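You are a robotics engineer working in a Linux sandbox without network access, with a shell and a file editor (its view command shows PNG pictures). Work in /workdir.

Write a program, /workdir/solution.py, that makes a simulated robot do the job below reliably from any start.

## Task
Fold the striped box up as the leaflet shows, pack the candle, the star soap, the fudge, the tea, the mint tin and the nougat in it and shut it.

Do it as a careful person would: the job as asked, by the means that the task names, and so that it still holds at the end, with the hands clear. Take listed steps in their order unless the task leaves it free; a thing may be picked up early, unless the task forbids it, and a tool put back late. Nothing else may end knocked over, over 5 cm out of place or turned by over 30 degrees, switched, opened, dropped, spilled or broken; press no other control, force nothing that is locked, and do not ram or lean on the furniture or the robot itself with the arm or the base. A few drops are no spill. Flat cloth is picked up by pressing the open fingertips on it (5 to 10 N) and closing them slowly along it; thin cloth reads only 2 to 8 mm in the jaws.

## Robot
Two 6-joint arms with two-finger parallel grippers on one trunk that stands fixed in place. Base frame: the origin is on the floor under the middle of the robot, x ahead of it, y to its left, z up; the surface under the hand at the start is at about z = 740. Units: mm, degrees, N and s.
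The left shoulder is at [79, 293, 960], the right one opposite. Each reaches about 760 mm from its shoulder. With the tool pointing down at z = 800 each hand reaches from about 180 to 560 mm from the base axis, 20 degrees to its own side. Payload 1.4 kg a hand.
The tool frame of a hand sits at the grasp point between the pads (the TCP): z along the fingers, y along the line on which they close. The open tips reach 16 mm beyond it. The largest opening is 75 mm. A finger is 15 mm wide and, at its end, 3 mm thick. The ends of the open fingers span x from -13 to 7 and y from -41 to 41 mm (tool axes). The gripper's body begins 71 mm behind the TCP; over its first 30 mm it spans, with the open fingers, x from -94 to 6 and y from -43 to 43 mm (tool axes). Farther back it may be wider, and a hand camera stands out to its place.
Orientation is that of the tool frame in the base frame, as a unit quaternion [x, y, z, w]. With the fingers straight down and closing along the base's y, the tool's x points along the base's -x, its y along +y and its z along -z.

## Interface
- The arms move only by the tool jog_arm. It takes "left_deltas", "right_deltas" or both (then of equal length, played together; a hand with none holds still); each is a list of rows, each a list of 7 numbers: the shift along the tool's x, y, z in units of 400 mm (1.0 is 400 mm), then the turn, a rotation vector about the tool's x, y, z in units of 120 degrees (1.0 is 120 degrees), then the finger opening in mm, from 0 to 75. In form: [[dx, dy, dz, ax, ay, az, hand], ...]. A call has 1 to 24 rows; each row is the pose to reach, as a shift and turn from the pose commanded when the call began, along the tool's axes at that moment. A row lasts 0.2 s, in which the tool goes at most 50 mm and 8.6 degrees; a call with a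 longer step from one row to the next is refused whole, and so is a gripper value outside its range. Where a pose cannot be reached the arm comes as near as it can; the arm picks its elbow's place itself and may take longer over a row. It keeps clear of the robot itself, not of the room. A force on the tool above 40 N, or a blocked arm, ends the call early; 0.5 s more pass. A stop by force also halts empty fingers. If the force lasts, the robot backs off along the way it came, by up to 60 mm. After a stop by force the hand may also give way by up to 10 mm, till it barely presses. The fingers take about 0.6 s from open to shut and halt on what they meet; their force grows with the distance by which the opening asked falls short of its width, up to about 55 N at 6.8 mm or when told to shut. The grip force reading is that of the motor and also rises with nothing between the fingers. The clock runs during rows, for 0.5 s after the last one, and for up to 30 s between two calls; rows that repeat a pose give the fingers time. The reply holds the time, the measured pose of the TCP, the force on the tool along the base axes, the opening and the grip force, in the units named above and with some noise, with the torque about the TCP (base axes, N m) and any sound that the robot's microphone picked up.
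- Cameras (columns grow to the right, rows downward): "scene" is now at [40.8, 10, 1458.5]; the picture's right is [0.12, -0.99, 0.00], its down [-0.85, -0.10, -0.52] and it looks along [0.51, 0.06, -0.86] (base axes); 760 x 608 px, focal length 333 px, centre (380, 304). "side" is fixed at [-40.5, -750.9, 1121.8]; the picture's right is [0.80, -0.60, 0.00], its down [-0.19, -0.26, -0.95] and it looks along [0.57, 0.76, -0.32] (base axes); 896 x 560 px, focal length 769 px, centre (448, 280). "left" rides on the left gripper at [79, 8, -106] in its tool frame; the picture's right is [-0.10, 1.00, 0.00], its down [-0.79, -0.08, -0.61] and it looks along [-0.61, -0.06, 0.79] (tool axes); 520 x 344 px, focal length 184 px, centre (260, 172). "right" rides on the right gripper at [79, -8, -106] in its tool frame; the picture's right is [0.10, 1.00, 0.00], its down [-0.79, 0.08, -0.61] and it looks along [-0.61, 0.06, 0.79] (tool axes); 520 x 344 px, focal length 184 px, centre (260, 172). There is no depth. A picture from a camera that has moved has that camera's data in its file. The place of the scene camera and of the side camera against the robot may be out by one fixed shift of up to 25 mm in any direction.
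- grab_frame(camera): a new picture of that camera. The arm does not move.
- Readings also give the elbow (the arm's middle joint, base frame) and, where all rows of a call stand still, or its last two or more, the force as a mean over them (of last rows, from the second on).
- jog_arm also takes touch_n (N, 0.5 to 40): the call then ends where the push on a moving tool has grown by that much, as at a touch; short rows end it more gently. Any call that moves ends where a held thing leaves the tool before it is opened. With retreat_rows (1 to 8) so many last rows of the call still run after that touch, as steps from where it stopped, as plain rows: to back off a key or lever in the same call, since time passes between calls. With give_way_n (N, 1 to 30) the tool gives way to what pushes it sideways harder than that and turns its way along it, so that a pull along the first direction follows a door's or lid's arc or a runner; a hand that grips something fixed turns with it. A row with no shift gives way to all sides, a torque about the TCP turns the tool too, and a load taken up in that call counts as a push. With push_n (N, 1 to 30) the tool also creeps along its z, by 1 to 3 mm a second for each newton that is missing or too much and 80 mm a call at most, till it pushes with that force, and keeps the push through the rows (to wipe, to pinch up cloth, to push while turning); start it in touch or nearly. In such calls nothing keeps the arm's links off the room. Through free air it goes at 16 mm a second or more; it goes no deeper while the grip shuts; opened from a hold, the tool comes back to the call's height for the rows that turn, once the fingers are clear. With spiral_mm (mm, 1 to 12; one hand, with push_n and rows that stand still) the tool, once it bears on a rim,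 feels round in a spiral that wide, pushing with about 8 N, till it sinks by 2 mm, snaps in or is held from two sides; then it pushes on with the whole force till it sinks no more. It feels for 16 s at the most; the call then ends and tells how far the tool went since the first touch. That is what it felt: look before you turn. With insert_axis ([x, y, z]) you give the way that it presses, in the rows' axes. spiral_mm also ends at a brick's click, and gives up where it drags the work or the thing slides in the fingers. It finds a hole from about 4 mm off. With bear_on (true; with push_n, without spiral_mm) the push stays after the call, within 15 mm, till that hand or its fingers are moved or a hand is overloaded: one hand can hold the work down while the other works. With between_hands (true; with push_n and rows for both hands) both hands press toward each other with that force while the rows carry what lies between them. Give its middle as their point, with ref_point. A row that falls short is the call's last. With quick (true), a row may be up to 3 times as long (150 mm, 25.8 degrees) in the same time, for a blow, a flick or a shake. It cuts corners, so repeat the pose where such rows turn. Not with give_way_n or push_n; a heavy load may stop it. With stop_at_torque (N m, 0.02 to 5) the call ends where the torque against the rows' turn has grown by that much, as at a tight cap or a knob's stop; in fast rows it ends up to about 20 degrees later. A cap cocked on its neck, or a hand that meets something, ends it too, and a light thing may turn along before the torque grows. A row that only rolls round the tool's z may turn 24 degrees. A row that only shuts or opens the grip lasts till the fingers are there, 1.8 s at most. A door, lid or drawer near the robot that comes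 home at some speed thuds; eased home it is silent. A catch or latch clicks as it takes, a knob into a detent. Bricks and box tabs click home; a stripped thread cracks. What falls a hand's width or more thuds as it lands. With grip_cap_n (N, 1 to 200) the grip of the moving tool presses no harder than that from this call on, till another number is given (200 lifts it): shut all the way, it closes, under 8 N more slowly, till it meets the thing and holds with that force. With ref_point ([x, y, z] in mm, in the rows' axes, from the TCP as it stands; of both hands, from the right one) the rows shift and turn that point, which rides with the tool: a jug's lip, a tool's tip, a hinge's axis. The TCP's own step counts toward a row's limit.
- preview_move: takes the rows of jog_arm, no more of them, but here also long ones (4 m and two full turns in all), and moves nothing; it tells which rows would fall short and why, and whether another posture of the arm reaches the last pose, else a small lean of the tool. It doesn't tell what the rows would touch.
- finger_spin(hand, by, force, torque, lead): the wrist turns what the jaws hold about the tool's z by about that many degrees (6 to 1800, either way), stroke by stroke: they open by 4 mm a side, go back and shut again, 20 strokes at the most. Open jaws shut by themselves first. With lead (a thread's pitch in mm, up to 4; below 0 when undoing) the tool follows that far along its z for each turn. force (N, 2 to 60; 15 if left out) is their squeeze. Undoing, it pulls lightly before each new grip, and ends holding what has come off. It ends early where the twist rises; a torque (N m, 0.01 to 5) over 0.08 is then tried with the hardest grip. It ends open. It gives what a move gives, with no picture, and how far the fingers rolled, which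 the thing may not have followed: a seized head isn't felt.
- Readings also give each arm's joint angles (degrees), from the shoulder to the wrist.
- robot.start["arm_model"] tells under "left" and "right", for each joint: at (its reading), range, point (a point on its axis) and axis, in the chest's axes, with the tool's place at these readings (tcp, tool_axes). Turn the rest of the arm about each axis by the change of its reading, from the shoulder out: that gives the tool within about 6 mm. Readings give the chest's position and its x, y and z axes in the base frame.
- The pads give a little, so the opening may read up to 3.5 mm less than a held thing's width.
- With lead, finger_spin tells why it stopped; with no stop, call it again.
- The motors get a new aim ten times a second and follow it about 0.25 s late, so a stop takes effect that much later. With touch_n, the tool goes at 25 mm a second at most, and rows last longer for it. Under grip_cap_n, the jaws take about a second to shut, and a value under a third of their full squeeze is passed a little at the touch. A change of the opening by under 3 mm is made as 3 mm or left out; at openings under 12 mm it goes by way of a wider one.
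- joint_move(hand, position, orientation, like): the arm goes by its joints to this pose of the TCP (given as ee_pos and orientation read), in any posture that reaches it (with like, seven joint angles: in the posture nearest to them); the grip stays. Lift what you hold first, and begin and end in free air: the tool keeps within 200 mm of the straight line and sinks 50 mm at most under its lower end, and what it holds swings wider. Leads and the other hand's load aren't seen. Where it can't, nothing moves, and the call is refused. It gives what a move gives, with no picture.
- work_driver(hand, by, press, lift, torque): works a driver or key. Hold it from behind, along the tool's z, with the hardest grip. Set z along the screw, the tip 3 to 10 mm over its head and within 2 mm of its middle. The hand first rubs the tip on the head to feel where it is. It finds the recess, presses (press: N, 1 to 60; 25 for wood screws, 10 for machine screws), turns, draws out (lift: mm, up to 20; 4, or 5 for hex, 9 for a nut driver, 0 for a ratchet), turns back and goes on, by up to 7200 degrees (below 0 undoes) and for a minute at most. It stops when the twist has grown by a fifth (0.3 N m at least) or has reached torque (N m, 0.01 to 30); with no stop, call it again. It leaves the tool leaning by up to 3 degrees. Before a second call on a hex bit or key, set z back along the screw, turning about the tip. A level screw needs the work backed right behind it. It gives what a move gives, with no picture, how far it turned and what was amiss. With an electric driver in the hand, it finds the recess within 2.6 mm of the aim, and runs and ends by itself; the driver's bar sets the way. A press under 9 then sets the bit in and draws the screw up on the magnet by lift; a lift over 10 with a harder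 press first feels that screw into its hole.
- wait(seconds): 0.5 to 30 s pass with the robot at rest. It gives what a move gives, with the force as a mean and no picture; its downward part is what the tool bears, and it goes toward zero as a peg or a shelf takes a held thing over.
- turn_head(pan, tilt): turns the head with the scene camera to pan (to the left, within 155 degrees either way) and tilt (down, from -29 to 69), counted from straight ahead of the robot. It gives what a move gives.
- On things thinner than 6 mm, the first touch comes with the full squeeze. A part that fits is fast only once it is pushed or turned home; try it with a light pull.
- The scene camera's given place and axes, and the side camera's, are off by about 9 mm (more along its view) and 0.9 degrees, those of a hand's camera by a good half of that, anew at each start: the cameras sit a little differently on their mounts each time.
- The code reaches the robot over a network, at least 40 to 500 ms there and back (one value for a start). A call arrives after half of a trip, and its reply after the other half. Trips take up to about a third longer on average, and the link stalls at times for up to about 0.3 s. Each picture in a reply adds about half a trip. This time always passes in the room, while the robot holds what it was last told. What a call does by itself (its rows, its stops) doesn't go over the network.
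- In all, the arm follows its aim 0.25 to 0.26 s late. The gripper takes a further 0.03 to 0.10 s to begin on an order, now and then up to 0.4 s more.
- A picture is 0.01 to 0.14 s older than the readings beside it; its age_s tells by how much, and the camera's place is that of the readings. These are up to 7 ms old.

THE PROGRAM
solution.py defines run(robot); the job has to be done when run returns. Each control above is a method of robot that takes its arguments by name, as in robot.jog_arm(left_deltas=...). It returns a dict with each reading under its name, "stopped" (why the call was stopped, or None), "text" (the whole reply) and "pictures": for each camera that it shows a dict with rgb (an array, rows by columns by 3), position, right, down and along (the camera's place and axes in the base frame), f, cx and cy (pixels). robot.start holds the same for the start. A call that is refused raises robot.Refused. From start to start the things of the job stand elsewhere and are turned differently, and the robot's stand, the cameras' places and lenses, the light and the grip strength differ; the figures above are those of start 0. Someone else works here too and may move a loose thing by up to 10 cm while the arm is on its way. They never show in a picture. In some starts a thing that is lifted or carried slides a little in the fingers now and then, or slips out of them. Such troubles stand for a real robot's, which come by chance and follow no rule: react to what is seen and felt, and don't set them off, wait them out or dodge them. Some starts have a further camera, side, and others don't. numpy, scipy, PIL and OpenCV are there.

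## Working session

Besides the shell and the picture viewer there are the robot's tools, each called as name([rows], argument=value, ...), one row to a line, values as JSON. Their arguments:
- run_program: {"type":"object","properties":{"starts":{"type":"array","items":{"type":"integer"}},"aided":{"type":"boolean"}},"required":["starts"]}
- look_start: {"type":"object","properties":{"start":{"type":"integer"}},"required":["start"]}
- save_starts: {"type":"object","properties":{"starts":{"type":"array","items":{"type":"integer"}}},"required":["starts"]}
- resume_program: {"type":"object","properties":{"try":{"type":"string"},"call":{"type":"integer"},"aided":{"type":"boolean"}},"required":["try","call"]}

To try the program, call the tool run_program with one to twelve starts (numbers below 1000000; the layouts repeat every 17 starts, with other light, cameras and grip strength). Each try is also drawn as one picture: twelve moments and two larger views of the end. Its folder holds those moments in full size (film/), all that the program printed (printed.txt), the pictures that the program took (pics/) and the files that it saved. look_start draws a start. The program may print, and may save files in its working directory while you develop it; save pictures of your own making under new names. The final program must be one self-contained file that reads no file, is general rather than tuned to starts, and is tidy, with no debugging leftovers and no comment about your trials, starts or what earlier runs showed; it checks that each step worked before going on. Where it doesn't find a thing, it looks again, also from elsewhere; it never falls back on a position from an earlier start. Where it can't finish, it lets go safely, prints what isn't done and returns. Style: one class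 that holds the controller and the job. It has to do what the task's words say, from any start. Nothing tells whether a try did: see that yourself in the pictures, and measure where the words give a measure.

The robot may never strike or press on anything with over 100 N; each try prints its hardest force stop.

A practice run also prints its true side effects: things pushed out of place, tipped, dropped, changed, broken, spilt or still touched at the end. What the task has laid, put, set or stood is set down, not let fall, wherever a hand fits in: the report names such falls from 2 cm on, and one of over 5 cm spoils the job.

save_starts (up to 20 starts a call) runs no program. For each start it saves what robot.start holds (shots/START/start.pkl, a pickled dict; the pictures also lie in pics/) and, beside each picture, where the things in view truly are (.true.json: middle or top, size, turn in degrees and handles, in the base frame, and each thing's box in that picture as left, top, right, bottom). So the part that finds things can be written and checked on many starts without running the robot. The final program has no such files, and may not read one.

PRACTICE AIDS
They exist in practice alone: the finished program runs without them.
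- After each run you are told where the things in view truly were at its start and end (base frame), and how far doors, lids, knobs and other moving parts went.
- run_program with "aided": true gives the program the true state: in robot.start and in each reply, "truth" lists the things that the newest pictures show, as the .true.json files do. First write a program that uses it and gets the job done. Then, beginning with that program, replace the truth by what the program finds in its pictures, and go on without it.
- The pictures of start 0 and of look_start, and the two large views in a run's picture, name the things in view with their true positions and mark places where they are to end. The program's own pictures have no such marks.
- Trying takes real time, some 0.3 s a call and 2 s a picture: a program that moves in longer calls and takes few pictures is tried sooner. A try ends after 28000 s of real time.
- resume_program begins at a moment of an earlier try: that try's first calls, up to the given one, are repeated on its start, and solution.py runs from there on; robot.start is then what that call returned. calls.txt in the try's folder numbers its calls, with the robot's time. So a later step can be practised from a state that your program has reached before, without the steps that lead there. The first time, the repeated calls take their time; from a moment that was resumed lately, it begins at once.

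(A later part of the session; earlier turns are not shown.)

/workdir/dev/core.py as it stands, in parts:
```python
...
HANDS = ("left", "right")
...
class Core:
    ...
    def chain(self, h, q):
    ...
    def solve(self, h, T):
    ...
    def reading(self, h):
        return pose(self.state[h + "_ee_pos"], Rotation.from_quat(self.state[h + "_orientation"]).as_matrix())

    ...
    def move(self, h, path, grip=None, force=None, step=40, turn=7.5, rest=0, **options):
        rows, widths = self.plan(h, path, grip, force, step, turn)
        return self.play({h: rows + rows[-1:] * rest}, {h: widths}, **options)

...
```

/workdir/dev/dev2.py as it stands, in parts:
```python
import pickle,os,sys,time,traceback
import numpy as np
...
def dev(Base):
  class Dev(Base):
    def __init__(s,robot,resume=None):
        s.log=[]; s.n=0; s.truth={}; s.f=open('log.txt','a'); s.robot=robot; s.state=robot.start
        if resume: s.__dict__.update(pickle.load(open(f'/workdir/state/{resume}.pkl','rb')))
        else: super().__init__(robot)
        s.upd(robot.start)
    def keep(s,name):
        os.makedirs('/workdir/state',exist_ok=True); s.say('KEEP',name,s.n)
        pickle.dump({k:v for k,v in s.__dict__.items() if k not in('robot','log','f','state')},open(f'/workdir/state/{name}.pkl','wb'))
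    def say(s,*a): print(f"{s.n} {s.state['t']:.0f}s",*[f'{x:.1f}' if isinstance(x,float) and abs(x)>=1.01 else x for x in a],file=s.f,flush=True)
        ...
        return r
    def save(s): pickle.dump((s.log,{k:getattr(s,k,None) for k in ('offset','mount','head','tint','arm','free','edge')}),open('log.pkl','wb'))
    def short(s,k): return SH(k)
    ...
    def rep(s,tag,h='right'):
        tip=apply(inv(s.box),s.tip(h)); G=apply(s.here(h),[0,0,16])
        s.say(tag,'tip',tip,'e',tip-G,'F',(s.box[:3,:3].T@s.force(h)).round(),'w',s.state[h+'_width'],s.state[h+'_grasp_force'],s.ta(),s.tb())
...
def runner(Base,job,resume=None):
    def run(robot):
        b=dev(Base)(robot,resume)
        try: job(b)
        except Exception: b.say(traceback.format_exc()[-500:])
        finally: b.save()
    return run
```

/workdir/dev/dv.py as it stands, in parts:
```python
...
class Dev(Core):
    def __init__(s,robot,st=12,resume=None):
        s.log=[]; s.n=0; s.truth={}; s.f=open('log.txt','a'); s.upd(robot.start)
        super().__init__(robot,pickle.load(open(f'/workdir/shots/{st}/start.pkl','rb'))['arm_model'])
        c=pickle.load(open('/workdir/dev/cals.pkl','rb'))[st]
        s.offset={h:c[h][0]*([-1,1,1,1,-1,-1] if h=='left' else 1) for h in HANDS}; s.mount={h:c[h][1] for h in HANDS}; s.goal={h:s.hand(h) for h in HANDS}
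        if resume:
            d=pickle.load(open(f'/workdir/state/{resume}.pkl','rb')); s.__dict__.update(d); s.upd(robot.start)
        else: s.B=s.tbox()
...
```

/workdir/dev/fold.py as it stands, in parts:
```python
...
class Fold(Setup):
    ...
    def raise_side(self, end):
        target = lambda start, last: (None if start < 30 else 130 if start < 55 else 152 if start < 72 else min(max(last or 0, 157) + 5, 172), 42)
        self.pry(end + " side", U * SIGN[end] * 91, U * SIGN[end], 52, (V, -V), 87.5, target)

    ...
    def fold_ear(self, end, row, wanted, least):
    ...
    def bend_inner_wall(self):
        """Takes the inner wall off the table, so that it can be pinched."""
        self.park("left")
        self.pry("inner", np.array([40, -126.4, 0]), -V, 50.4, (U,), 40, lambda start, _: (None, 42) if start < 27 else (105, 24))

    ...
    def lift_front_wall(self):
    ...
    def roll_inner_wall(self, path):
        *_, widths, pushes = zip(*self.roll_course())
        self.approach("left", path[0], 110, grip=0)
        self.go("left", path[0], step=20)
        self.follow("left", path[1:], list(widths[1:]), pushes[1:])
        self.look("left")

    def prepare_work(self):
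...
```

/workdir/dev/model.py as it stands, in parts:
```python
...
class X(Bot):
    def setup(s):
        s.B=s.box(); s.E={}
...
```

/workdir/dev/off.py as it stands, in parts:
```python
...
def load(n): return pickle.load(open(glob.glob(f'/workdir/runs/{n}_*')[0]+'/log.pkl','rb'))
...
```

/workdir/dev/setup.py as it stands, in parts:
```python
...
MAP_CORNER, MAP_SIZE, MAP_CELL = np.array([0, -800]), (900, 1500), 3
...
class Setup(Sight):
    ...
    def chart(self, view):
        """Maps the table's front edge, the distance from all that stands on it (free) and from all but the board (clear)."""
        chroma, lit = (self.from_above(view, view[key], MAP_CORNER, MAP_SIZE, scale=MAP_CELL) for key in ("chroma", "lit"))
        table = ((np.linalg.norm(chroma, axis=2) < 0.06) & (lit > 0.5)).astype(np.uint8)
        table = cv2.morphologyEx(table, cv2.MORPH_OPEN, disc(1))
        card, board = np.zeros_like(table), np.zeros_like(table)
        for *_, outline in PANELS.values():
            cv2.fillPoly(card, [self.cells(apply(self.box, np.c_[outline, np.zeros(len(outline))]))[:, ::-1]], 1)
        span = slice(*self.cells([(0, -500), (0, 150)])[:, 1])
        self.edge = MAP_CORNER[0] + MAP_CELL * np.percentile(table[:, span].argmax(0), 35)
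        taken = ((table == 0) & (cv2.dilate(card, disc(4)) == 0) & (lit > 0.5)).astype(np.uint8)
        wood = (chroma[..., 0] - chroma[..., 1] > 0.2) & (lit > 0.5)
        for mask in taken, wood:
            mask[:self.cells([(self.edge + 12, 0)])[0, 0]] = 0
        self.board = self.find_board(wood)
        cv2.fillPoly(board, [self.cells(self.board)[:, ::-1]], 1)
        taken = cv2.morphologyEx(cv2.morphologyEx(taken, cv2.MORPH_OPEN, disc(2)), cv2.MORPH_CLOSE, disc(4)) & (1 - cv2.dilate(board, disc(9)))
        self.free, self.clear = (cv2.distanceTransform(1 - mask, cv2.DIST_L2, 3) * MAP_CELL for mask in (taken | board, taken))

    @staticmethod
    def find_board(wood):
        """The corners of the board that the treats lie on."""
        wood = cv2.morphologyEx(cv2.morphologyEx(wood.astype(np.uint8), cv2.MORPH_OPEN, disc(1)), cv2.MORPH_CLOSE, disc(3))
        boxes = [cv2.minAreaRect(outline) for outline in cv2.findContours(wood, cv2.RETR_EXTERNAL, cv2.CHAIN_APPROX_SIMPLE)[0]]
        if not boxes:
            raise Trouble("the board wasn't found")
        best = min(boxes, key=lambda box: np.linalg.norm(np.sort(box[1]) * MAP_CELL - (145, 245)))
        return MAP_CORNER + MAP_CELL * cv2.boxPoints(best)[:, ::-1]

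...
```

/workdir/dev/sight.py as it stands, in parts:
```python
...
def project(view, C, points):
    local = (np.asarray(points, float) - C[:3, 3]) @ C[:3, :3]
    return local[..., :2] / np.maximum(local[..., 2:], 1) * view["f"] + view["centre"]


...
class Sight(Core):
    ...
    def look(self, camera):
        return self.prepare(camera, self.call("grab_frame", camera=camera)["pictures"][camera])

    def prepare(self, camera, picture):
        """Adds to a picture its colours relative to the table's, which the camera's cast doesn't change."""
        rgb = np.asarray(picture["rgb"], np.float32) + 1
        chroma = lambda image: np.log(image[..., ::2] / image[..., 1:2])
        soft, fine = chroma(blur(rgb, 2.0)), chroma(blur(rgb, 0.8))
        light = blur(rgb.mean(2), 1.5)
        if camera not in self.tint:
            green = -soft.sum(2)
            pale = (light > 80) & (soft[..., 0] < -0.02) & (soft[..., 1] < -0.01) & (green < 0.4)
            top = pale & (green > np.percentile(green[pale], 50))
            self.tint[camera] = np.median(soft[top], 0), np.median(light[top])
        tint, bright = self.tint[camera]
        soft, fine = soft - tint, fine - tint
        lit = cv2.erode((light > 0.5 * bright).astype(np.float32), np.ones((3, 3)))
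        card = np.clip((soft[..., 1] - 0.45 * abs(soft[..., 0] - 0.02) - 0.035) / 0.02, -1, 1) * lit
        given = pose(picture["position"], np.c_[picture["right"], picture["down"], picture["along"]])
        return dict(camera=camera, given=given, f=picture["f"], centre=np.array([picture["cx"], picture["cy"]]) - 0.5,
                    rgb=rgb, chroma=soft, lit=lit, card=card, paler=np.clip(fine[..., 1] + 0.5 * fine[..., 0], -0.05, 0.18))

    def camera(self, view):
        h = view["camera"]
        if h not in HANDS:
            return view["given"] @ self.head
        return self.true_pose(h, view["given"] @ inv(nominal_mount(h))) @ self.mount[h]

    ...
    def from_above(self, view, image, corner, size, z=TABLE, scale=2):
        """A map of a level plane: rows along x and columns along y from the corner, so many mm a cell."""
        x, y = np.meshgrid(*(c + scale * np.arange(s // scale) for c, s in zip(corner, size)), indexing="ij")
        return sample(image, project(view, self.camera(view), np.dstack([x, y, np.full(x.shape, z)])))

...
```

View /workdir/v/m.png

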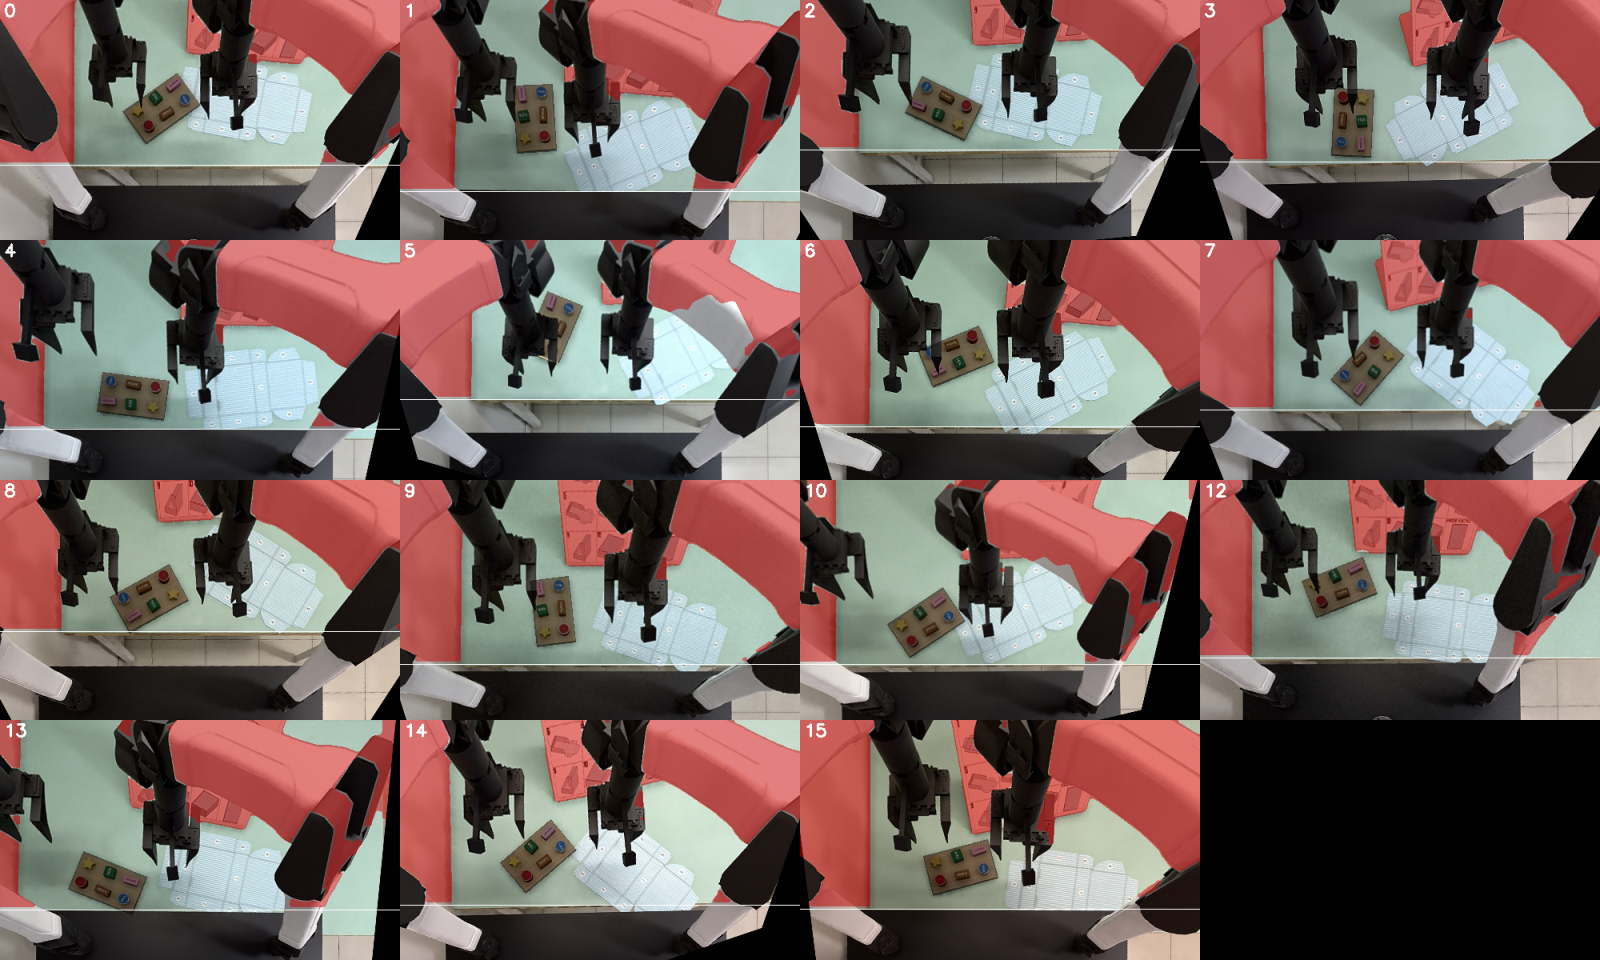

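```bash
cd /workdir; python3 - <<'EOF_PY'
s=open('dev/setup.py').read()
s=s.replace('''        chroma, lit = (self.from_above(view, view[key], MAP_CORNER, MAP_SIZE, scale=MAP_CELL) for key in ("chroma", "lit"))
''','''        chroma, lit = (self.from_above(view, image, MAP_CORNER, MAP_SIZE, scale=MAP_CELL) for image in (view["chroma"], self.beside_arms(view)))
''')
s=s.replace('''    @staticmethod
    def find_board''','''    def beside_arms(self, view):
        """Where a picture is lit and shows neither arm."""
        C, lit = self.camera(view), view["lit"].copy()
        for h in HANDS:
            joints = self.chain(h, view["joints"][h])[1]
            for point in np.linspace(joints[:-1], joints[1:], 12).reshape(-1, 3):
                cv2.circle(lit, project(view, C, point).astype(int), int(75 * view["f"] / max((point - C[:3, 3]) @ C[:3, 2], 100)), 0, -1)
        return lit

    @staticmethod
    def find_board''')
open('dev/setup.py','w').write(s)
s=open('dev/sight.py').read()
s=s.replace('''                    rgb=rgb, chroma=soft,''','''                    joints={h: self.solve(h, self.reading(h)) for h in HANDS},
                    rgb=rgb, chroma=soft,''')
open('dev/sight.py','w').write(s)
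s=open('dev/dev2.py').read()
s=s.replace("'arm','free','edge')","'arm','free','clear','board','edge')")
s=s.replace("os.makedirs('/workdir/state',exist_ok=True); s.say('KEEP',name,s.n)","s.say('KEEP',name,s.n,time.strftime('%H:%M:%S'))")
s=s.replace("open(f'/workdir/state/{name}.pkl','wb'))","open(f'{name}.state','wb'))")
s=s.replace("pickle.load(open(f'/workdir/state/{resume}.pkl','rb'))","pickle.load(open(glob.glob('/workdir/runs/%s/%s.state'%tuple(resume.split(':')))[0],'rb'))")
s=s.replace("import pickle,","import glob,pickle,")
s=s.replace("traceback.format_exc()[-500:]","' | '.join(l.strip()[-110:] for l in traceback.format_exc().split('\\n') if 'File' in l or l[:1].isalpha())[-520:]")
open('dev/dev2.py','w').write(s)
EOF_PY
python3 -c "
import pickle; print(pickle.load(open('/workdir/shots/0/start.pkl','rb'))['head pan, tilt'])"
cat > solution.py <<'EOF_S'
import sys; sys.path.insert(0,'/workdir/dev')
from dev2 import *
from fold import *
def job(b):
    b.keep('0')
    first=b.prepare_work(); b.first=first; b.keep('a')
    b.raise_side(first); b.raise_side('near' if first=='far' else 'far'); b.keep('c')
    b.bend_inner_wall(); b.keep('d')
    for end in 'near','far': b.fold_ear(end,'front',84,70)
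    b.keep('e'); b.roll=b.lift_front_wall(); b.keep('f'); b.roll_inner_wall(b.roll); b.keep('g')
    b.move('left',b.goal['left'],grip=0,rest=5,grip_cap_n=30); b.look('left'); b.rep('squeezed','left')
    b.move('left',b.goal['left'],grip=0,rest=5,grip_cap_n=200); b.look('left'); b.look('scene'); b.rep('squeezed','left')
run=runner(Fold,job)
EOF_S
```

```text
[6.6, 58.9]
```

run_program(starts=[12,3,0,13], aided=true)

```text
start 12: the program ran to its end; ended at 529 s after 261 calls; force stops 1, the hardest at 40 N; side effects: none; picture: runs/041_start12/film.png
truly, at the start (base frame, mm): striped box middle [349.0, -190.0, 741.0], turned 172.0 degrees; candle middle [415.0, 219.0, 759.0], turned 26.0 degrees; striped box inside top [349.0, -192.0, 742.0], turned 172.0 degrees; star soap middle [479.0, 247.0, 758.0], turned 13.0 degrees; fudge middle [444.0, 144.0, 758.0], turned 109.0 degrees; tea middle [509.0, 170.0, 759.0], turned 28.0 degrees; mint tin middle [474.0, 70.0, 758.0], turned 10.0 degrees; nougat middle [539.0, 96.0, 758.0], turned 116.0 degrees; striped box front wall middle [363.0, -96.0, 741.0], turned to -0.0 degrees (shut 90.0, open 0.0); striped box wall top middle [367.0, -68.0, 741.0], turned to -0.0 degrees (shut 90.0, open 0.0); striped box inner wall middle [371.0, -40.0, 741.0], turned to -0.0 degrees (shut 90.0, open 0.0); striped box right front ear middle [248.0, -78.0, 741.0], turned to -0.0 degrees (shut 90.0, open 0.0); striped box right side middle [233.0, -173.0, 741.0], turned to -0.0 degrees (shut 90.0, open 0.0); treats board middle [477.0, 157.0, 744.0], turned 22.0 degrees; striped box left front ear middle [479.0, -112.0, 741.0], turned to -0.0 degrees (shut 90.0, open 0.0); striped box left side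 middle [465.0, -207.0, 741.0], turned to -0.0 degrees (shut 90.0, open 0.0)
truly, at the end (base frame, mm): striped box middle [390.0, -210.0, 741.0], turned 179.0 degrees; candle middle [415.0, 219.0, 759.0], turned 26.0 degrees; striped box inside top [390.0, -212.0, 742.0], turned 179.0 degrees; star soap middle [479.0, 247.0, 758.0], turned 13.0 degrees; fudge middle [444.0, 144.0, 758.0], turned 109.0 degrees; tea middle [509.0, 170.0, 759.0], turned 28.0 degrees; mint tin middle [474.0, 70.0, 758.0], turned 10.0 degrees; nougat middle [539.0, 96.0, 758.0], turned 116.0 degrees; striped box right front ear middle [329.0, -137.0, 768.0], turned to 80.9 degrees (shut 90.0, open 0.0); striped box inner wall middle [394.0, -68.0, 761.0], turned to 48.8 degrees (shut 90.0, open 0.0); striped box right side middle [299.0, -208.0, 767.0], turned to 88.4 degrees (shut 90.0, open 0.0); striped box left front ear middle [490.0, -116.0, 766.0], turned to -4.7 degrees (shut 90.0, open 0.0); striped box front wall middle [393.0, -115.0, 741.0], turned to 0.0 degrees (shut 90.0, open 0.0); striped box wall top middle [394.0, -86.0, 741.0], turned to 1.3 degrees (shut 90.0, open 0.0); striped box left side middle [486.0, -213.0, 767.0], turned to 80.5 degrees (shut 90.0, open 0.0); striped box right back ear middle [292.0, -303.0, 767.0], turned to -9.0 degrees (shut 90.0, open 0.0)
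truly, parts that move: striped box front wall turns from 90 (shut) to 0 (open) degrees: -0 at the start, -0.2 to 1.5 on the way, 0 at the end; striped box wall top turns from 90 (shut) to 0 (open) degrees: -0 at the start, -0.2 to 10.9 on the way, 1.3 at the end; striped box inner wall turns from 90 (shut) to 0 (open) degrees: -0 at the start, -0.4 to 95.8 on the way, 48.8 at the end; striped box right front ear turns from 90 (shut) to 0 (open) degrees: -0 at the start, -29.3 to 141.1 on the way, 80.9 at the end; striped box right side turns from 90 (shut) to 0 (open) degrees: -0 at the start, -0 to 154.2 on the way, 88.4 at the end; striped box left front ear turns from 90 (shut) to 0 (open) degrees: -0 at the start, -21.6 to 0.2 on the way, -4.7 at the end; striped box left side turns from 90 (shut) to 0 (open) degrees: -0 at the start, -0 to 147.3 on the way, 80.5 at the end; striped box back wall turns from 90 (shut) to 0 (open) degrees: -0 at the start, -1.6 to 0.2 on the way, -1.6 at the end

start 3: the program ran to its end; ended at 488 s after 249 calls; force stops 0; side effects: none; picture: runs/041_start3/film.png
truly, at the start (base frame, mm): striped box middle [464.0, -308.0, 741.0], turned 26.0 degrees; candle middle [490.0, 141.0, 759.0], turned -90.0 degrees; striped box inside top [463.0, -306.0, 742.0], turned 26.0 degrees; star soap middle [488.0, 71.0, 758.0], turned -103.0 degrees; fudge middle [410.0, 147.0, 758.0], turned -7.0 degrees; tea middle [406.0, 77.0, 759.0], turned -88.0 degrees; mint tin middle [331.0, 152.0, 758.0], turned -106.0 degrees; nougat middle [326.0, 83.0, 758.0], turned 0.0 degrees; striped box left lid wing middle [283.0, -183.0, 741.0], turned to 0.0 degrees (shut 90.0, open 0.0); treats board middle [408.0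, 112.0, 744.0], turned -94.0 degrees; striped box lid middle [381.0, -139.0, 741.0], turned to 0.0 degrees (shut 90.0, open 0.0); striped box left back ear middle [317.0, -274.0, 741.0], turned to 0.0 degrees (shut 90.0, open 0.0); striped box lid flap middle [342.0, -60.0, 741.0], turned to 0.0 degrees (shut 90.0, open 0.0); striped box back wall middle [422.0, -222.0, 741.0], turned to -0.0 degrees (shut 90.0, open 0.0); striped box right lid wing middle [476.0, -89.0, 741.0], turned to 0.0 degrees (shut 90.0, open 0.0); striped box left side middle [359.0, -359.0, 741.0], turned to -0.0 degrees (shut 90.0, open 0.0)
truly, at the end (base frame, mm): striped box middle [402.0, -199.0, 741.0], turned 179.0 degrees; candle middle [490.0, 141.0, 759.0], turned -90.0 degrees; striped box inside top [402.0, -200.0, 742.0], turned 179.0 degrees; star soap middle [488.0, 71.0, 758.0], turned -103.0 degrees; fudge middle [410.0, 147.0, 758.0], turned -7.0 degrees; tea middle [406.0, 77.0, 759.0], turned -88.0 degrees; mint tin middle [331.0, 152.0, 758.0], turned -106.0 degrees; nougat middle [326.0, 83.0, 758.0], turned 0.0 degrees; striped box right front ear middle [335.0, -126.0, 772.0], turned to 81.0 degrees (shut 90.0, open 0.0); striped box inner wall middle [404.0, -54.0, 759.0], turned to 44.0 degrees (shut 90.0, open 0.0); striped box front wall middle [403.0, -103.0, 741.0], turned to -0.0 degrees (shut 90.0, open 0.0); striped box left front ear middle [503.0, -106.0, 767.0], turned to -18.2 degrees (shut 90.0, open 0.0); striped box right side middle [305.0, -197.0, 767.0], turned to 78.3 degrees (shut 90.0, open 0.0); striped box wall top middle [404.0, -75.0, 741.0], turned to 0.7 degrees (shut 90.0, open 0.0); treats board middle [408.0, 112.0, 744.0], turned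 -94.0 degrees; striped box left side middle [492.0, -201.0, 767.0], turned to 90.6 degrees (shut 90.0, open 0.0)
truly, parts that move: striped box left lid wing turns from 90 (shut) to 0 (open) degrees: 0 at the start, 0 to 0 on the way, 0 at the end; striped box lid turns from 90 (shut) to 0 (open) degrees: 0 at the start, -0.1 to 0.1 on the way, 0 at the end; striped box left back ear turns from 90 (shut) to 0 (open) degrees: 0 at the start, -42.7 to 0.6 on the way, -18.3 at the end; striped box lid flap turns from 90 (shut) to 0 (open) degrees: 0 at the start, 0 to 0 on the way, 0 at the end; striped box back wall turns from 90 (shut) to 0 (open) degrees: -0 at the start, -1.6 to 0.2 on the way, -1.6 at the end; striped box right lid wing turns from 90 (shut) to 0 (open) degrees: 0 at the start, 0 to 0.1 on the way, 0.1 at the end; striped box left side turns from 90 (shut) to 0 (open) degrees: -0 at the start, -0 to 157.4 on the way, 90.6 at the end; striped box left front ear turns from 90 (shut) to 0 (open) degrees: -0 at the start, -42.3 to 0.4 on the way, -18.2 at the end

start 0: the program ran to its end; ended at 112 s after 51 calls; force stops 0; side effects: none; picture: runs/041_start0/film.png
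truly, at the start (base frame, mm): striped box middle [513.0, -133.0, 741.0], turned 169.0 degrees; candle middle [398.0, 156.0, 760.0], turned 40.0 degrees; striped box inside top [513.0, -134.0, 742.0], turned 169.0 degrees; star soap middle [454.0, 198.0, 758.0], turned 27.0 degrees; fudge middle [445.0, 91.0, 760.0], turned 123.0 degrees; tea middle [501.0, 131.0, 760.0], turned 42.0 degrees; mint tin middle [491.0, 26.0, 760.0], turned 24.0 degrees; nougat middle [548.0, 66.0, 760.0], turned 130.0 degrees; striped box right side middle [398.0, -111.0, 741.0], turned to 0.0 degrees (shut 90.0, open 0.0); striped box right front ear middle [417.0, -16.0, 741.0], turned to -0.0 degrees (shut 90.0, open 0.0); treats board middle [473.0, 111.0, 746.0], turned 36.0 degrees; striped box right back ear middle [381.0, -204.0, 741.0], turned to 0.0 degrees (shut 90.0, open 0.0); striped box front wall middle [532.0, -39.0, 741.0], turned to -0.0 degrees (shut 90.0, open 0.0); striped box wall top middle [537.0, -11.0, 741.0], turned to -0.0 degrees (shut 90.0, open 0.0); striped box back wall middle [495.0, -227.0, 741.0], turned to 0.0 degrees (shut 90.0, open 0.0); striped box right lid wing middle [372.0, -300.0, 741.0], turned to 0.0 degrees (shut 90.0, open 0.0)
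truly, at the end (base frame, mm): striped box middle [376.0, -328.0, 741.0], turned 152.0 degrees; candle middle [358.0, -13.0, 760.0], turned 22.0 degrees; striped box inside top [376.0, -329.0, 742.0], turned 152.0 degrees; star soap middle [424.0, 10.0, 758.0], turned 9.0 degrees; fudge middle [383.0, -89.0, 760.0], turned 105.0 degrees; tea middle [449.0, -67.0, 760.0], turned 24.0 degrees; mint tin middle [408.0, -165.0, 760.0], turned 6.0 degrees; nougat middle [473.0, -144.0, 760.0], turned 112.0 degrees; striped box lid middle [288.0, -494.0, 741.0], turned to -0.2 degrees (shut 90.0, open 0.0); striped box lid flap middle [246.0, -571.0, 741.0], turned to 0.1 degrees (shut 90.0, open 0.0); striped box right lid wing middle [191.0, -446.0, 741.0], turned to 0.1 degrees (shut 90.0, open 0.0); striped box left lid wing middle [381.0, -548.0, 741.0], turned to 0.0 degrees (shut 90.0, open 0.0); striped box back wall middle [331.0, -413.0, 741.0], turned to 0.2 degrees (shut 90.0, open 0.0); striped box right back ear middle [229.0, -357.0, 741.0], turned to 0.3 degrees (shut 90.0, open 0.0); striped box left back ear middle [434.0, -467.0, 741.0], turned to 0.2 degrees (shut 90.0, open 0.0); striped box right side middle [273.0, -273.0, 741.0], turned to 0.6 degrees (shut 90.0, open 0.0)
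truly, parts that move: striped box right side turns from 90 (shut) to 0 (open) degrees: 0 at the start, 0 to 0.6 on the way, 0.6 at the end; striped box right front ear turns from 90 (shut) to 0 (open) degrees: -0 at the start, -0 to -0 on the way, -0 at the end; striped box right back ear turns from 90 (shut) to 0 (open) degrees: 0 at the start, 0 to 0.3 on the way, 0.3 at the end; striped box front wall turns from 90 (shut) to 0 (open) degrees: -0 at the start, -0 to -0 on the way, -0 at the end; striped box wall top turns from 90 (shut) to 0 (open) degrees: -0 at the start, -0 to -0 on the way, 0 at the end; striped box back wall turns from 90 (shut) to 0 (open) degrees: 0 at the start, 0 to 0.2 on the way, 0.2 at the end; striped box right lid wing turns from 90 (shut) to 0 (open) degrees: 0 at the start, 0 to 0.1 on the way, 0.1 at the end; striped box lid flap turns from 90 (shut) to 0 (open) degrees: -0 at the start, -0 to 0.1 on the way, 0.1 at the end

start 13: the program ran to its end; ended at 536 s after 275 calls; force stops 2, the hardest at 46 N; side effects: none; picture: runs/041_start13/film.png
truly, at the start (base frame, mm): striped box middle [333.0, -111.0, 741.0], turned 169.0 degrees; candle middle [284.0, 350.0, 759.0], turned -17.0 degrees; striped box inside top [333.0, -112.0, 742.0], turned 169.0 degrees; star soap middle [351.0, 327.0, 758.0], turned -30.0 degrees; fudge middle [256.0, 275.0, 758.0], turned 66.0 degrees; tea middle [321.0, 250.0, 759.0], turned -15.0 degrees; mint tin middle [227.0, 200.0, 758.0], turned -33.0 degrees; nougat middle [292.0, 175.0, 758.0], turned 73.0 degrees; striped box right front ear middle [238.0, 7.0, 741.0], turned to -0.0 degrees (shut 90.0, open 0.0); striped box wall top middle [358.0,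 11.0, 741.0], turned to -0.0 degrees (shut 90.0, open 0.0); striped box front wall middle [352.0, -17.0, 741.0], turned to -0.0 degrees (shut 90.0, open 0.0); striped box inner wall middle [363.0, 38.0, 741.0], turned to -0.0 degrees (shut 90.0, open 0.0); treats board middle [288.0, 263.0, 744.0], turned -21.0 degrees; striped box right side middle [218.0, -88.0, 741.0], turned to -0.0 degrees (shut 90.0, open 0.0); striped box left front ear middle [467.0, -40.0, 741.0], turned to -0.0 degrees (shut 90.0, open 0.0); striped box right back ear middle [200.0, -181.0, 741.0], turned to 0.0 degrees (shut 90.0, open 0.0)
truly, at the end (base frame, mm): striped box middle [213.0, -219.0, 741.0], turned 91.0 degrees; candle middle [284.0, 350.0, 759.0], turned -17.0 degrees; striped box inside top [212.0, -219.0, 742.0], turned 91.0 degrees; star soap middle [351.0, 327.0, 758.0], turned -30.0 degrees; fudge middle [256.0, 275.0, 758.0], turned 66.0 degrees; tea middle [321.0, 250.0, 759.0], turned -15.0 degrees; mint tin middle [227.0, 200.0, 758.0], turned -33.0 degrees; nougat middle [292.0, 175.0, 758.0], turned 73.0 degrees; striped box front wall middle [309.0, -217.0, 741.0], turned to 0.3 degrees (shut 90.0, open 0.0); striped box wall top middle [337.0, -217.0, 741.0], turned to -1.2 degrees (shut 90.0, open 0.0); striped box right front ear middle [307.0, -125.0, 767.0], turned to 12.2 degrees (shut 90.0, open 0.0); striped box inner wall middle [362.0, -216.0, 754.0], turned to 31.5 degrees (shut 90.0, open 0.0); striped box right side middle [212.0, -121.0, 766.0], turned to 74.1 degrees (shut 90.0, open 0.0); striped box left front ear middle [312.0, -314.0, 766.0], turned to -2.1 degrees (shut 90.0, open 0.0); striped box left side middle [215.0, -315.0, 767.0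], turned to 79.1 degrees (shut 90.0, open 0.0); striped box back wall middle [118.0, -221.0, 741.0], turned to -1.2 degrees (shut 90.0, open 0.0)
truly, parts that move: striped box right front ear turns from 90 (shut) to 0 (open) degrees: -0 at the start, -11.6 to 54.6 on the way, 12.2 at the end; striped box wall top turns from 90 (shut) to 0 (open) degrees: -0 at the start, -1.2 to 12.3 on the way, -1.2 at the end; striped box front wall turns from 90 (shut) to 0 (open) degrees: -0 at the start, -0.2 to 2.5 on the way, 0.3 at the end; striped box inner wall turns from 90 (shut) to 0 (open) degrees: -0 at the start, -0.5 to 83.9 on the way, 31.5 at the end; striped box right side turns from 90 (shut) to 0 (open) degrees: -0 at the start, -0 to 133.5 on the way, 74.1 at the end; striped box left front ear turns from 90 (shut) to 0 (open) degrees: -0 at the start, -16.6 to 0.3 on the way, -2.1 at the end; striped box right back ear turns from 90 (shut) to 0 (open) degrees: 0 at the start, -0.3 to 0.3 on the way, -0.3 at the end; striped box lid flap turns from 90 (shut) to 0 (open) degrees: 0 at the start, 0 to 0 on the way, 0 at the end
```

```bash
cd /workdir; for r in runs/04[1-4]_*; do echo == $r; grep -e KEEP -e bring -e Trace -e File -e skipped $r/log.txt | cut -c1-420; done
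```

```text
== runs/041_start0
0 0s KEEP 0 0 10:10:32
16 42s cal skipped left 0.2602739726027397 72
18 46s cal skipped left 0.7423312883435583 146
20 52s cal skipped left 0.40437158469945356 88
20 52s bring [ 498.7 -200.   740. ] 168.7 [ 384. -280.  740.] 261.0 0.0
31 77s bring [ 414.1 -263.4  740. ] 159.5 [ 392. -360.  740.] 261.0 0.0
41 94s bring [ 391.9 -339.5  740. ] 156.4 [ 328. -400.  740.] 261.0 0.0
51 111s bring [ 341.9 -386.9  740. ] 151.4 False 261.0 0.0
51 111s Traceback (most recent call last): | File "/workdir/dev/dev2.py", line 41, in run | File "solution.py", line 6, in job | File "/workdir/dev/fold.py", line 189, in prepare_work | File "/workdir/dev/setup.py", line 272, in bring | core.Trouble: there is no place for the box where the hands can work on it
== runs/041_start12
0 0s KEEP 0 0 10:10:32
20 54s bring [ 332.1 -249.3  740. ] 171.6 [ 384. -256.  740.] 207.0 42.975
58 168s KEEP a 58 10:13:38
88 225s bring [ 362.8 -254.   740. ] 172.5 [ 360. -256.  740.] 207.0 40.11
121 275s bring [ 346.8 -254.4  740. ] -178.8 [ 368. -256.  740.] 207.0 40.2153
202 413s KEEP c 202 10:17:15
242 481s KEEP d 242 10:18:14
261 529s bring [ 375.7 -270.6  740. ] 178.3 False 207.0 68.3808
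261 529s Traceback (most recent call last): | File "/workdir/dev/dev2.py", line 41, in run | File "solution.py", line 9, in job | File "/workdir/dev/fold.py", line 127, in fold_ear | File "/workdir/dev/setup.py", line 272, in bring | core.Trouble: there is no place for the box where the hands can work on it
== runs/041_start13
0 0s KEEP 0 0 10:10:32
20 54s bring [ 317.3 -159.5  740. ] 170.3 [ 312. -256.  740.] 189.0 25.785
57 165s KEEP a 57 10:13:29
87 218s bring [ 304.2 -242.9  740. ] 170.4 [ 304. -240.  740.] 183.0 60.165
120 267s bring [ 264.4 -244.2  740. ] -175.6 [ 360. -248.  740.] 183.0 131.79007
170 344s bring [ 391.9 -241.7  740. ] 179.4 [ 368. -240.  740.] 183.0 2.865
212 409s KEEP c 212 10:17:13
251 474s KEEP d 251 10:18:10
270 521s bring [ 370.3 -244.5  740. ] 179.3 [ 352. -128.  740.] 183.0 17.19
275 536s Traceback (most recent call last): | File "/workdir/dev/dev2.py", line 41, in run | File "solution.py", line 9, in job | File "/workdir/dev/fold.py", line 127, in fold_ear | File "/workdir/dev/setup.py", line 275, in bring | File "/workdir/dev/setup.py", line 312, in carry | File "/workdir/dev/setup.py", line 116, in pinch | core.Trouble: the right hand didn't get the card
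== runs/041_start3
0 0s KEEP 0 0 10:10:34
20 51s bring [ 445.4 -252.1  740. ] 26.1 [ 384. -256.  740.] 273.0 31.1358
54 152s cal skipped right 1.0 42
57 160s KEEP a 57 10:13:36
96 222s bring [ 401.1 -263.   740. ] 25.6 [ 408. -264.  740.] 273.0 58.5429
191 380s KEEP c 191 10:17:05
230 442s KEEP d 230 10:18:00
249 488s bring [ 407.2 -259.5  740. ] 179.2 False 273.0 74.49
249 488s Traceback (most recent call last): | File "/workdir/dev/dev2.py", line 41, in run | File "solution.py", line 9, in job | File "/workdir/dev/fold.py", line 127, in fold_ear | File "/workdir/dev/setup.py", line 272, in bring | core.Trouble: there is no place for the box where the hands can work on it
```

```bash
cd /workdir; for s in 12 13; do echo == $s; grep -v -e KEEP -e Trace runs/041_start$s/log.txt | sed 's/ F \[[^]]*\]//; s/[nf][bf]e=-[0-9]* //g' | cut -c1-150 | tail -n +2; done
```

```text
== 12
62 181s   see right 0.98 125 [-0.6 -0.1  0.5] -0.1 fs 0>-1~2(0)
68 192s stroke -1 None tip [-93.9  -1.5  15. ] e [ 5.2 -1.5 -7.3] w 52.9 0.1 fs=20 [388 -195 0 y172 t0]
71 196s   see right 1.00 124 [ 3.6 -1.2  0.8] 0.5 fs 11>18~3(20)
76 206s stroke 18 None tip [-91.3  -1.   14.2] e [ 3.2 -1.  -6.3] w 49.0 1.9 fs=70 [384 -195 0 y173 t0]
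79 209s   see right 0.99 122 [ 5.2 -1.8  0.7] 0.5 fs 30>31~2(32)
85 221s stroke 31 130 tip [-75.3  -3.1   6.6] e [ 0.1 -3.1 -1.1] w 18.4 0.1 fs=127 [385 -195 0 y173 t0]
88 225s   see right 0.98 108 [-0.6  2.   0.7] -0.0 fs 70>68~2(69)
88 225s bring [ 362.8 -254.   740. ] 172.5 [ 360. -256.  740.] 207.0 40.11
92 234s pinched tip [-85.9   4.6  37.6] e [5.1 1.1 1.9] w 1.4 33.0 fs=88 [377 -194 0 y173 t0]
97 239s   see right 0.99 111 [5.9 2.1 1.1] 0.1
99 241s   see right 0.97 99 [ 0.  -0.3  0.6] -0.0 fs 68>68~2(69)
106 254s    # ['stopped in row 13 (right hand): the held thing left the tool; the commanded pose is now the measured one']
107 257s stroke 68 152 tip [-49.7  -2.8   8.3] e [ 2.5 -2.8 -2.8] w 23.0 0.5 fs=147 [367 -197 0 y-179 t0]
110 261s   see right 0.87 97 [ 3.1 -2.5  0.6] -0.4 fs 84>79~1(82)
116 269s    # ['stopped in row 2 (right hand): the force on the tool passed its limit at 40 N (the readings are from after the stop); the commanded po
121 275s   see right 0.83 66 [ 5.4 -3.5 -0.5] 1.4 fs 90>95~3(82)
121 275s bring [ 346.8 -254.4  740. ] -178.8 [ 368. -256.  740.] 207.0 40.2153
125 284s pinched tip [-90.8   5.8  35.8] e [0.2 2.3 0.1] w 1.4 25.1 fs=90 [358 -197 0 y-178 t0]
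130 289s   see right 0.64 95 [-0.8 -1.1  1.5] 0.8
132 292s   see right 0.89 108 [ 2.1 -0.4  1.3] -0.5 ns 0>2~2(0)
140 305s stroke 2 None tip [99.   0.3 20.7] e [ 0.1  0.3 -5.8] w 53.3 0.1 ns=3 fs=82 [381 -196 0 y-180 t0]
143 309s   see right 0.92 108 [-1.9 -0.7  0.5] -0.6 ns 14>5~3(3)
150 321s stroke 5 None tip [100.3  -0.1  20.3] e [ 1.8 -0.1 -4.6] w 51.8 0.1 ns=15 fs=81 [384 -196 0 y-180 t0]
153 325s   see right 0.91 90 [-2.9 -1.1  0.3] 0.1 ns 17>16~3(15)
159 336s stroke 16 None tip [96.7 -0.6 19.4] e [ 1.4 -0.6 -3.6] w 48.6 2.4 ns=61 fs=81 [391 -198 0 y180 t0]
162 340s   see right 0.87 81 [-6.6  1.3  0.5] -0.5 ns 28>32~3(28)
169 353s stroke 32 130 tip [77.1 -0.9  9.1] e [ 1.9 -0.9 -1.3] w 18.7 0.0 ns=123 fs=81 [391 -198 0 y180 t0]
172 357s   see right 0.90 85 [ 0.3 -0.5  0.5] 0.2 ns 70>65~2(63)
179 371s stroke 65 152 tip [57.3 -1.5 10.3] e [ 2.8 -1.5 -1.3] w 20.9 3.0 ns=145 fs=81 [390 -199 0 y-180 t0]
182 376s   see right 0.81 88 [0.4 1.3 0.4] -0.5 ns 84>80~2(78)
189 390s stroke 80 162 tip [46.7  0.9 11.7] e [6.4 0.9 0.3] w 20.9 3.5 ns=151 fs=81 [390 -199 0 y-180 t0]
192 395s   see right 0.90 101 [ 0.6 -1.1  0.4] 0.6 ns 90>87~1(85)
199 409s stroke 87 167 tip [45.  -1.  11.7] e [ 7.9 -1.   2.2] w 16.9 4.0 ns=154 fs=81 [390 -200 0 y180 t0]
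202 413s   see right 0.91 91 [-1.4  2.3  0.2] -0.3 ns 94>89~1(88)
205 419s   see right 0.97 106 [ 1.5 -1.5  0.1] 0.0 inner 0>1~2(-0)
212 431s stroke 1 None tip [  42.  -131.4   19.1] e [ 2.   1.2 -5.8] w 54.4 0.1 inner=8 ns=88 fs=81 [392 -202 0 y180 t0]
215 435s   see right 0.91 71 [-2.7  0.6  0.4] -0.6 inner 13>11~3(8)
221 446s    # ['stopped in row 14 (right hand): the held thing left the tool; the commanded pose is now the measured one']
222 448s stroke 11 None tip [  43.3 -128.1   16.3] e [ 3.3  2.7 -7.7] w 50.0 0.1 inner=20 ns=88 fs=80 [392 -211 0 y180 t0]
225 452s   see right 0.94 73 [-2.9  9.8 -0. ] -0.0 inner 23>17~3(20)
230 461s stroke 17 None tip [  46.5 -119.2   13. ] e [ 6.5  9.2 -7.3] w 46.8 0.1 top=11 inner=82 ns=88 fs=80 [392 -210 0 y180 t0]
233 465s   see right 0.89 74 [-0.6 -0.5 -0.1] -0.0 inner 29>38~3(39)
239 477s stroke 38 105 tip [  42.4 -109.5    6.3] e [ 2.4  4.5 -1.9] w 31.7 0.1 top=11 inner=96 ns=88 fs=80 [392 -209 0 y180 t0]
242 481s   see right 0.81 77 [-0.5 -0.9 -0.5] 0.2 inner 53>48~2(49)
247 495s pinched tip [ -61.1 -144.5   31. ] e [1.4 1.2 2.8] w 1.4 15.1 top=2 inner=52 ns=88 fs=80 [391 -209 0 y180 t0]
250 504s pinched tip [100.5 -97.2  32.8] e [ 2.8  4.8 -2.8] w 1.4 25.2 top=2 inner=52 ns=89 fs=80 [392 -210 0 y180 t0]
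253 517s twisted tip [ 73.7 -37.2  35.1] e [ 3.7  2.  -1. ] w 1.4 20.6 inner=53 nfe=141 ns=88 fs=80 back=-2 [391 -211 3 y179 t1]
258 525s   see right 0.92 100 [3.7 2.2 0.3] -0.4 nfe 84>84~15(81) ns 89>89~8(88)
261 529s bring [ 375.7 -270.6  740. ] 178.3 False 207.0 68.3808
== 13
61 176s   see right 1.00 122 [-0.7  0.  -0. ] -0.2 fs 0>-1~2(0)
67 186s stroke -1 None tip [-96.3  -1.3  15.6] e [ 2.9 -1.3 -6.7] w 52.6 4.8 fs=50 [324 -196 0 y168 t0]
70 190s   see right 0.99 118 [ 3.7 -1.1  0.1] 0.5 fs 11>20~2(21)
75 199s stroke 20 None tip [-91.   -0.6  14.5] e [ 2.8 -0.6 -5.8] w 47.7 0.2 fs=69 [316 -196 0 y168 t0]
78 203s   see right 1.00 119 [ 7.7 -1.8 -0. ] 0.9 fs 32>32~2(32)
84 214s stroke 32 130 tip [-74.2   1.6   7.1] e [ 0.9  1.6 -0.7] w 19.2 0.1 fs=129 [317 -196 0 y168 t0]
87 218s   see right 1.00 111 [-2.2 -0.1  0.2] 0.3 fs 70>69~1(68)
87 218s bring [ 304.2 -242.9  740. ] 170.4 [ 304. -240.  740.] 183.0 60.165
91 226s pinched tip [-85.1   7.3  35.7] e [ 5.9  3.8 -0.1] w 1.5 26.4 fs=89 [310 -195 0 y169 t0]
96 231s   see right 0.96 106 [ 6.5 -3.4  0.6] 0.8
98 233s   see right 0.97 98 [-0.3  1.3  0.2] -0.1 fs 70>69~1(68)
105 246s    # ['stopped in row 14 (right hand): the held thing left the tool; the commanded pose is now the measured one']
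106 247s stroke 69 152 tip [-49.8  -2.8   9.1] e [ 1.8 -2.8 -2.1] w 24.0 0.1 fs=145 [300 -191 0 y179 t0]
109 252s   see right 0.94 108 [ 1.4 -0.5  0.5] -0.1 fs 84>81~1(81)
115 261s    # ['stopped in row 5 (right hand): the force on the tool passed its limit at 40 N (the readings are from after the stop); the commanded po
120 267s   see right 0.79 67 [36.8 -1.7 -0.5] 3.8 fs 90>89~4(81)
120 267s bring [ 264.4 -244.2  740. ] -175.6 [ 360. -248.  740.] 183.0 131.79007
124 276s pinched tip [-90.7   4.5  35.8] e [0.3 1.  0. ] w 1.5 24.5 fs=90 [263 -196 0 y-177 t0]
129 282s   see right 0.87 91 [-1.8 -1.   0.5] 0.2
131 285s   see right 0.97 94 [ 1.3 -6.9  0.4] -0.4 ns 0>-1~2(0)
138 296s stroke -1 None tip [97.9  0.1 19.4] e [-1.3  0.1 -6.2] w 53.5 0.1 ns=2 fs=80 [367 -198 0 y178 t0]
141 300s   see right 0.99 91 [-3.5 -0.7  0.7] -0.1 ns 11>1~3(2)
149 313s stroke 1 None tip [98.3 -0.1 19.2] e [-0.8 -0.1 -7. ] w 54.1 0.0 ns=16 fs=80 [370 -197 0 y179 t0]
152 316s   see right 0.96 81 [-3.8 -0.2  0.7] 0.6 ns 13>14~3(16)
158 326s stroke 14 None tip [95.6  0.7 18. ] e [-0.4  0.7 -5.8] w 49.6 2.6 ns=60 fs=80 [379 -197 0 y178 t0]
161 330s   see right 0.95 90 [-9.1 -0.3  1. ] -0.1 ns 26>26~3(26)
167 340s stroke 26 None tip [90.2 -0.7 15.5] e [-0.1 -0.7 -6.4] w 43.6 1.8 ns=71 fs=79 [394 -199 0 y178 t0]
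170 344s   see right 0.95 86 [-15.7   0.9   0.7] -0.8 ns 38>32~2(32)
170 344s bring [ 391.9 -241.7  740. ] 179.4 [ 368. -240.  740.] 183.0 2.865
174 354s pinched tip [-90.4   3.7  36.9] e [0.6 0.2 1.2] w 1.3 24.3 ns=32 fs=90 [396 -200 0 y178 t0]
179 359s   see right 0.97 89 [-4.2  3.9  0.3] 0.9
181 362s   see right 0.95 86 [ 0.2 -3.   0.9] -0.4 ns 31>32~2(32)
188 374s stroke 32 130 tip [74.6 -0.2  7.4] e [-0.5 -0.2 -2.9] w 17.4 0.0 ns=126 fs=80 [376 -200 0 y179 t0]
191 378s   see right 0.97 84 [-1.8 -0.4  0.8] -0.1 ns 70>64~2(63)
198 391s    # ['stopped in row 13 (right hand): the held thing left the tool; the commanded pose is now the measured one']
199 393s stroke 64 152 tip [57.3 -1.3  8. ] e [ 2.2 -1.3 -3.1] w 21.8 0.1 ns=134 fs=80 [386 -202 0 y177 t0]
202 398s   see right 0.86 72 [-10.7  -1.8   0.6] -2.1 ns 84>75~2(74)
207 404s    # ['stopped in row 2 (right hand): the force on the tool passed its limit at 46 N (the readings are from after the stop); the commanded po
212 409s   see right 0.44 43 [12.3 -4.4  0.2] -3.2 ns 90>92~1(74)
214 414s   see right 0.56 89 [ 3.2  4.8 -0.2] 0.2 inner 0>1~2(-0)
221 426s stroke 0 None tip [  41.  -130.8   17.7] e [ 1.   1.8 -6.4] w 53.2 0.0 inner=10 ns=74 fs=80 [386 -202 0 y177 t0]
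224 430s   see right 0.47 66 [1.1 4.7 0.2] -0.3 inner 12>13~2(10)
230 441s    # ['stopped in row 14 (right hand): the held thing left the tool; the commanded pose is now the measured one']
231 442s stroke 12 None tip [  43.1 -126.    14.6] e [ 3.1  4.3 -8.2] w 49.6 0.1 inner=21 ns=74 fs=80 [386 -208 0 y177 t0]
234 446s   see right 0.48 62 [ 2.5 10.   0.1] 0.5 inner 24>23~2(21)
239 456s stroke 24 None tip [  44.6 -120.8   14.2] e [ 4.6  4.1 -4.8] w 52.0 6.3 top=3 inner=66 ns=74 fs=80 [386 -207 0 y177 t0]
242 459s   see right 0.50 64 [2.2 8.5 0.1] 0.3 inner 36>33~2(31)
248 470s stroke 36 105 tip [  43.7 -109.5    5.3] e [ 3.7  5.2 -2.7] w 32.5 0.1 top=12 inner=84 ns=74 fs=80 [386 -206 0 y177 t0]
251 474s   see right 0.67 61 [15.6  1.7  1.8] 1.0 inner 53>55~3(41)
256 486s pinched tip [ -64.6 -142.5   31.4] e [-2.1  3.2  3.1] w 1.8 13.2 inner=51 ns=74 fs=80 [386 -206 0 y177 t0]
259 496s pinched tip [ 90.2 -97.9  31.1] e [-7.6  4.1 -4.5] w 1.3 25.1 front=2 inner=50 ns=86 fs=80 [384 -205 3 y177 t3]
260 502s    # ['stopped in row 23 (right hand): the held thing left the tool; the commanded pose is now the measured one']
262 510s twisted tip [ 72.4 -38.4  35.2] e [ 2.4  0.9 -0.9] w 1.3 24.3 nfe=55 inner=31 ns=90 fs=79 [212 -214 2 y91 t0]
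267 517s   see right 0.10 17 [3.8 0.3 0.1] 2.4 nfe 84>84~15(12) ns 90>92~8(74)
270 521s bring [ 370.3 -244.5  740. ] 179.3 [ 352. -128.  740.] 183.0 17.19
275 536s pinched tip [91.1  3.3 36.4] e [ 0.1 -0.2  0.6] w 0.0 24.3 nfe=12 inner=32 ns=74 fs=79 [213 -219 0 y91 t0]
```

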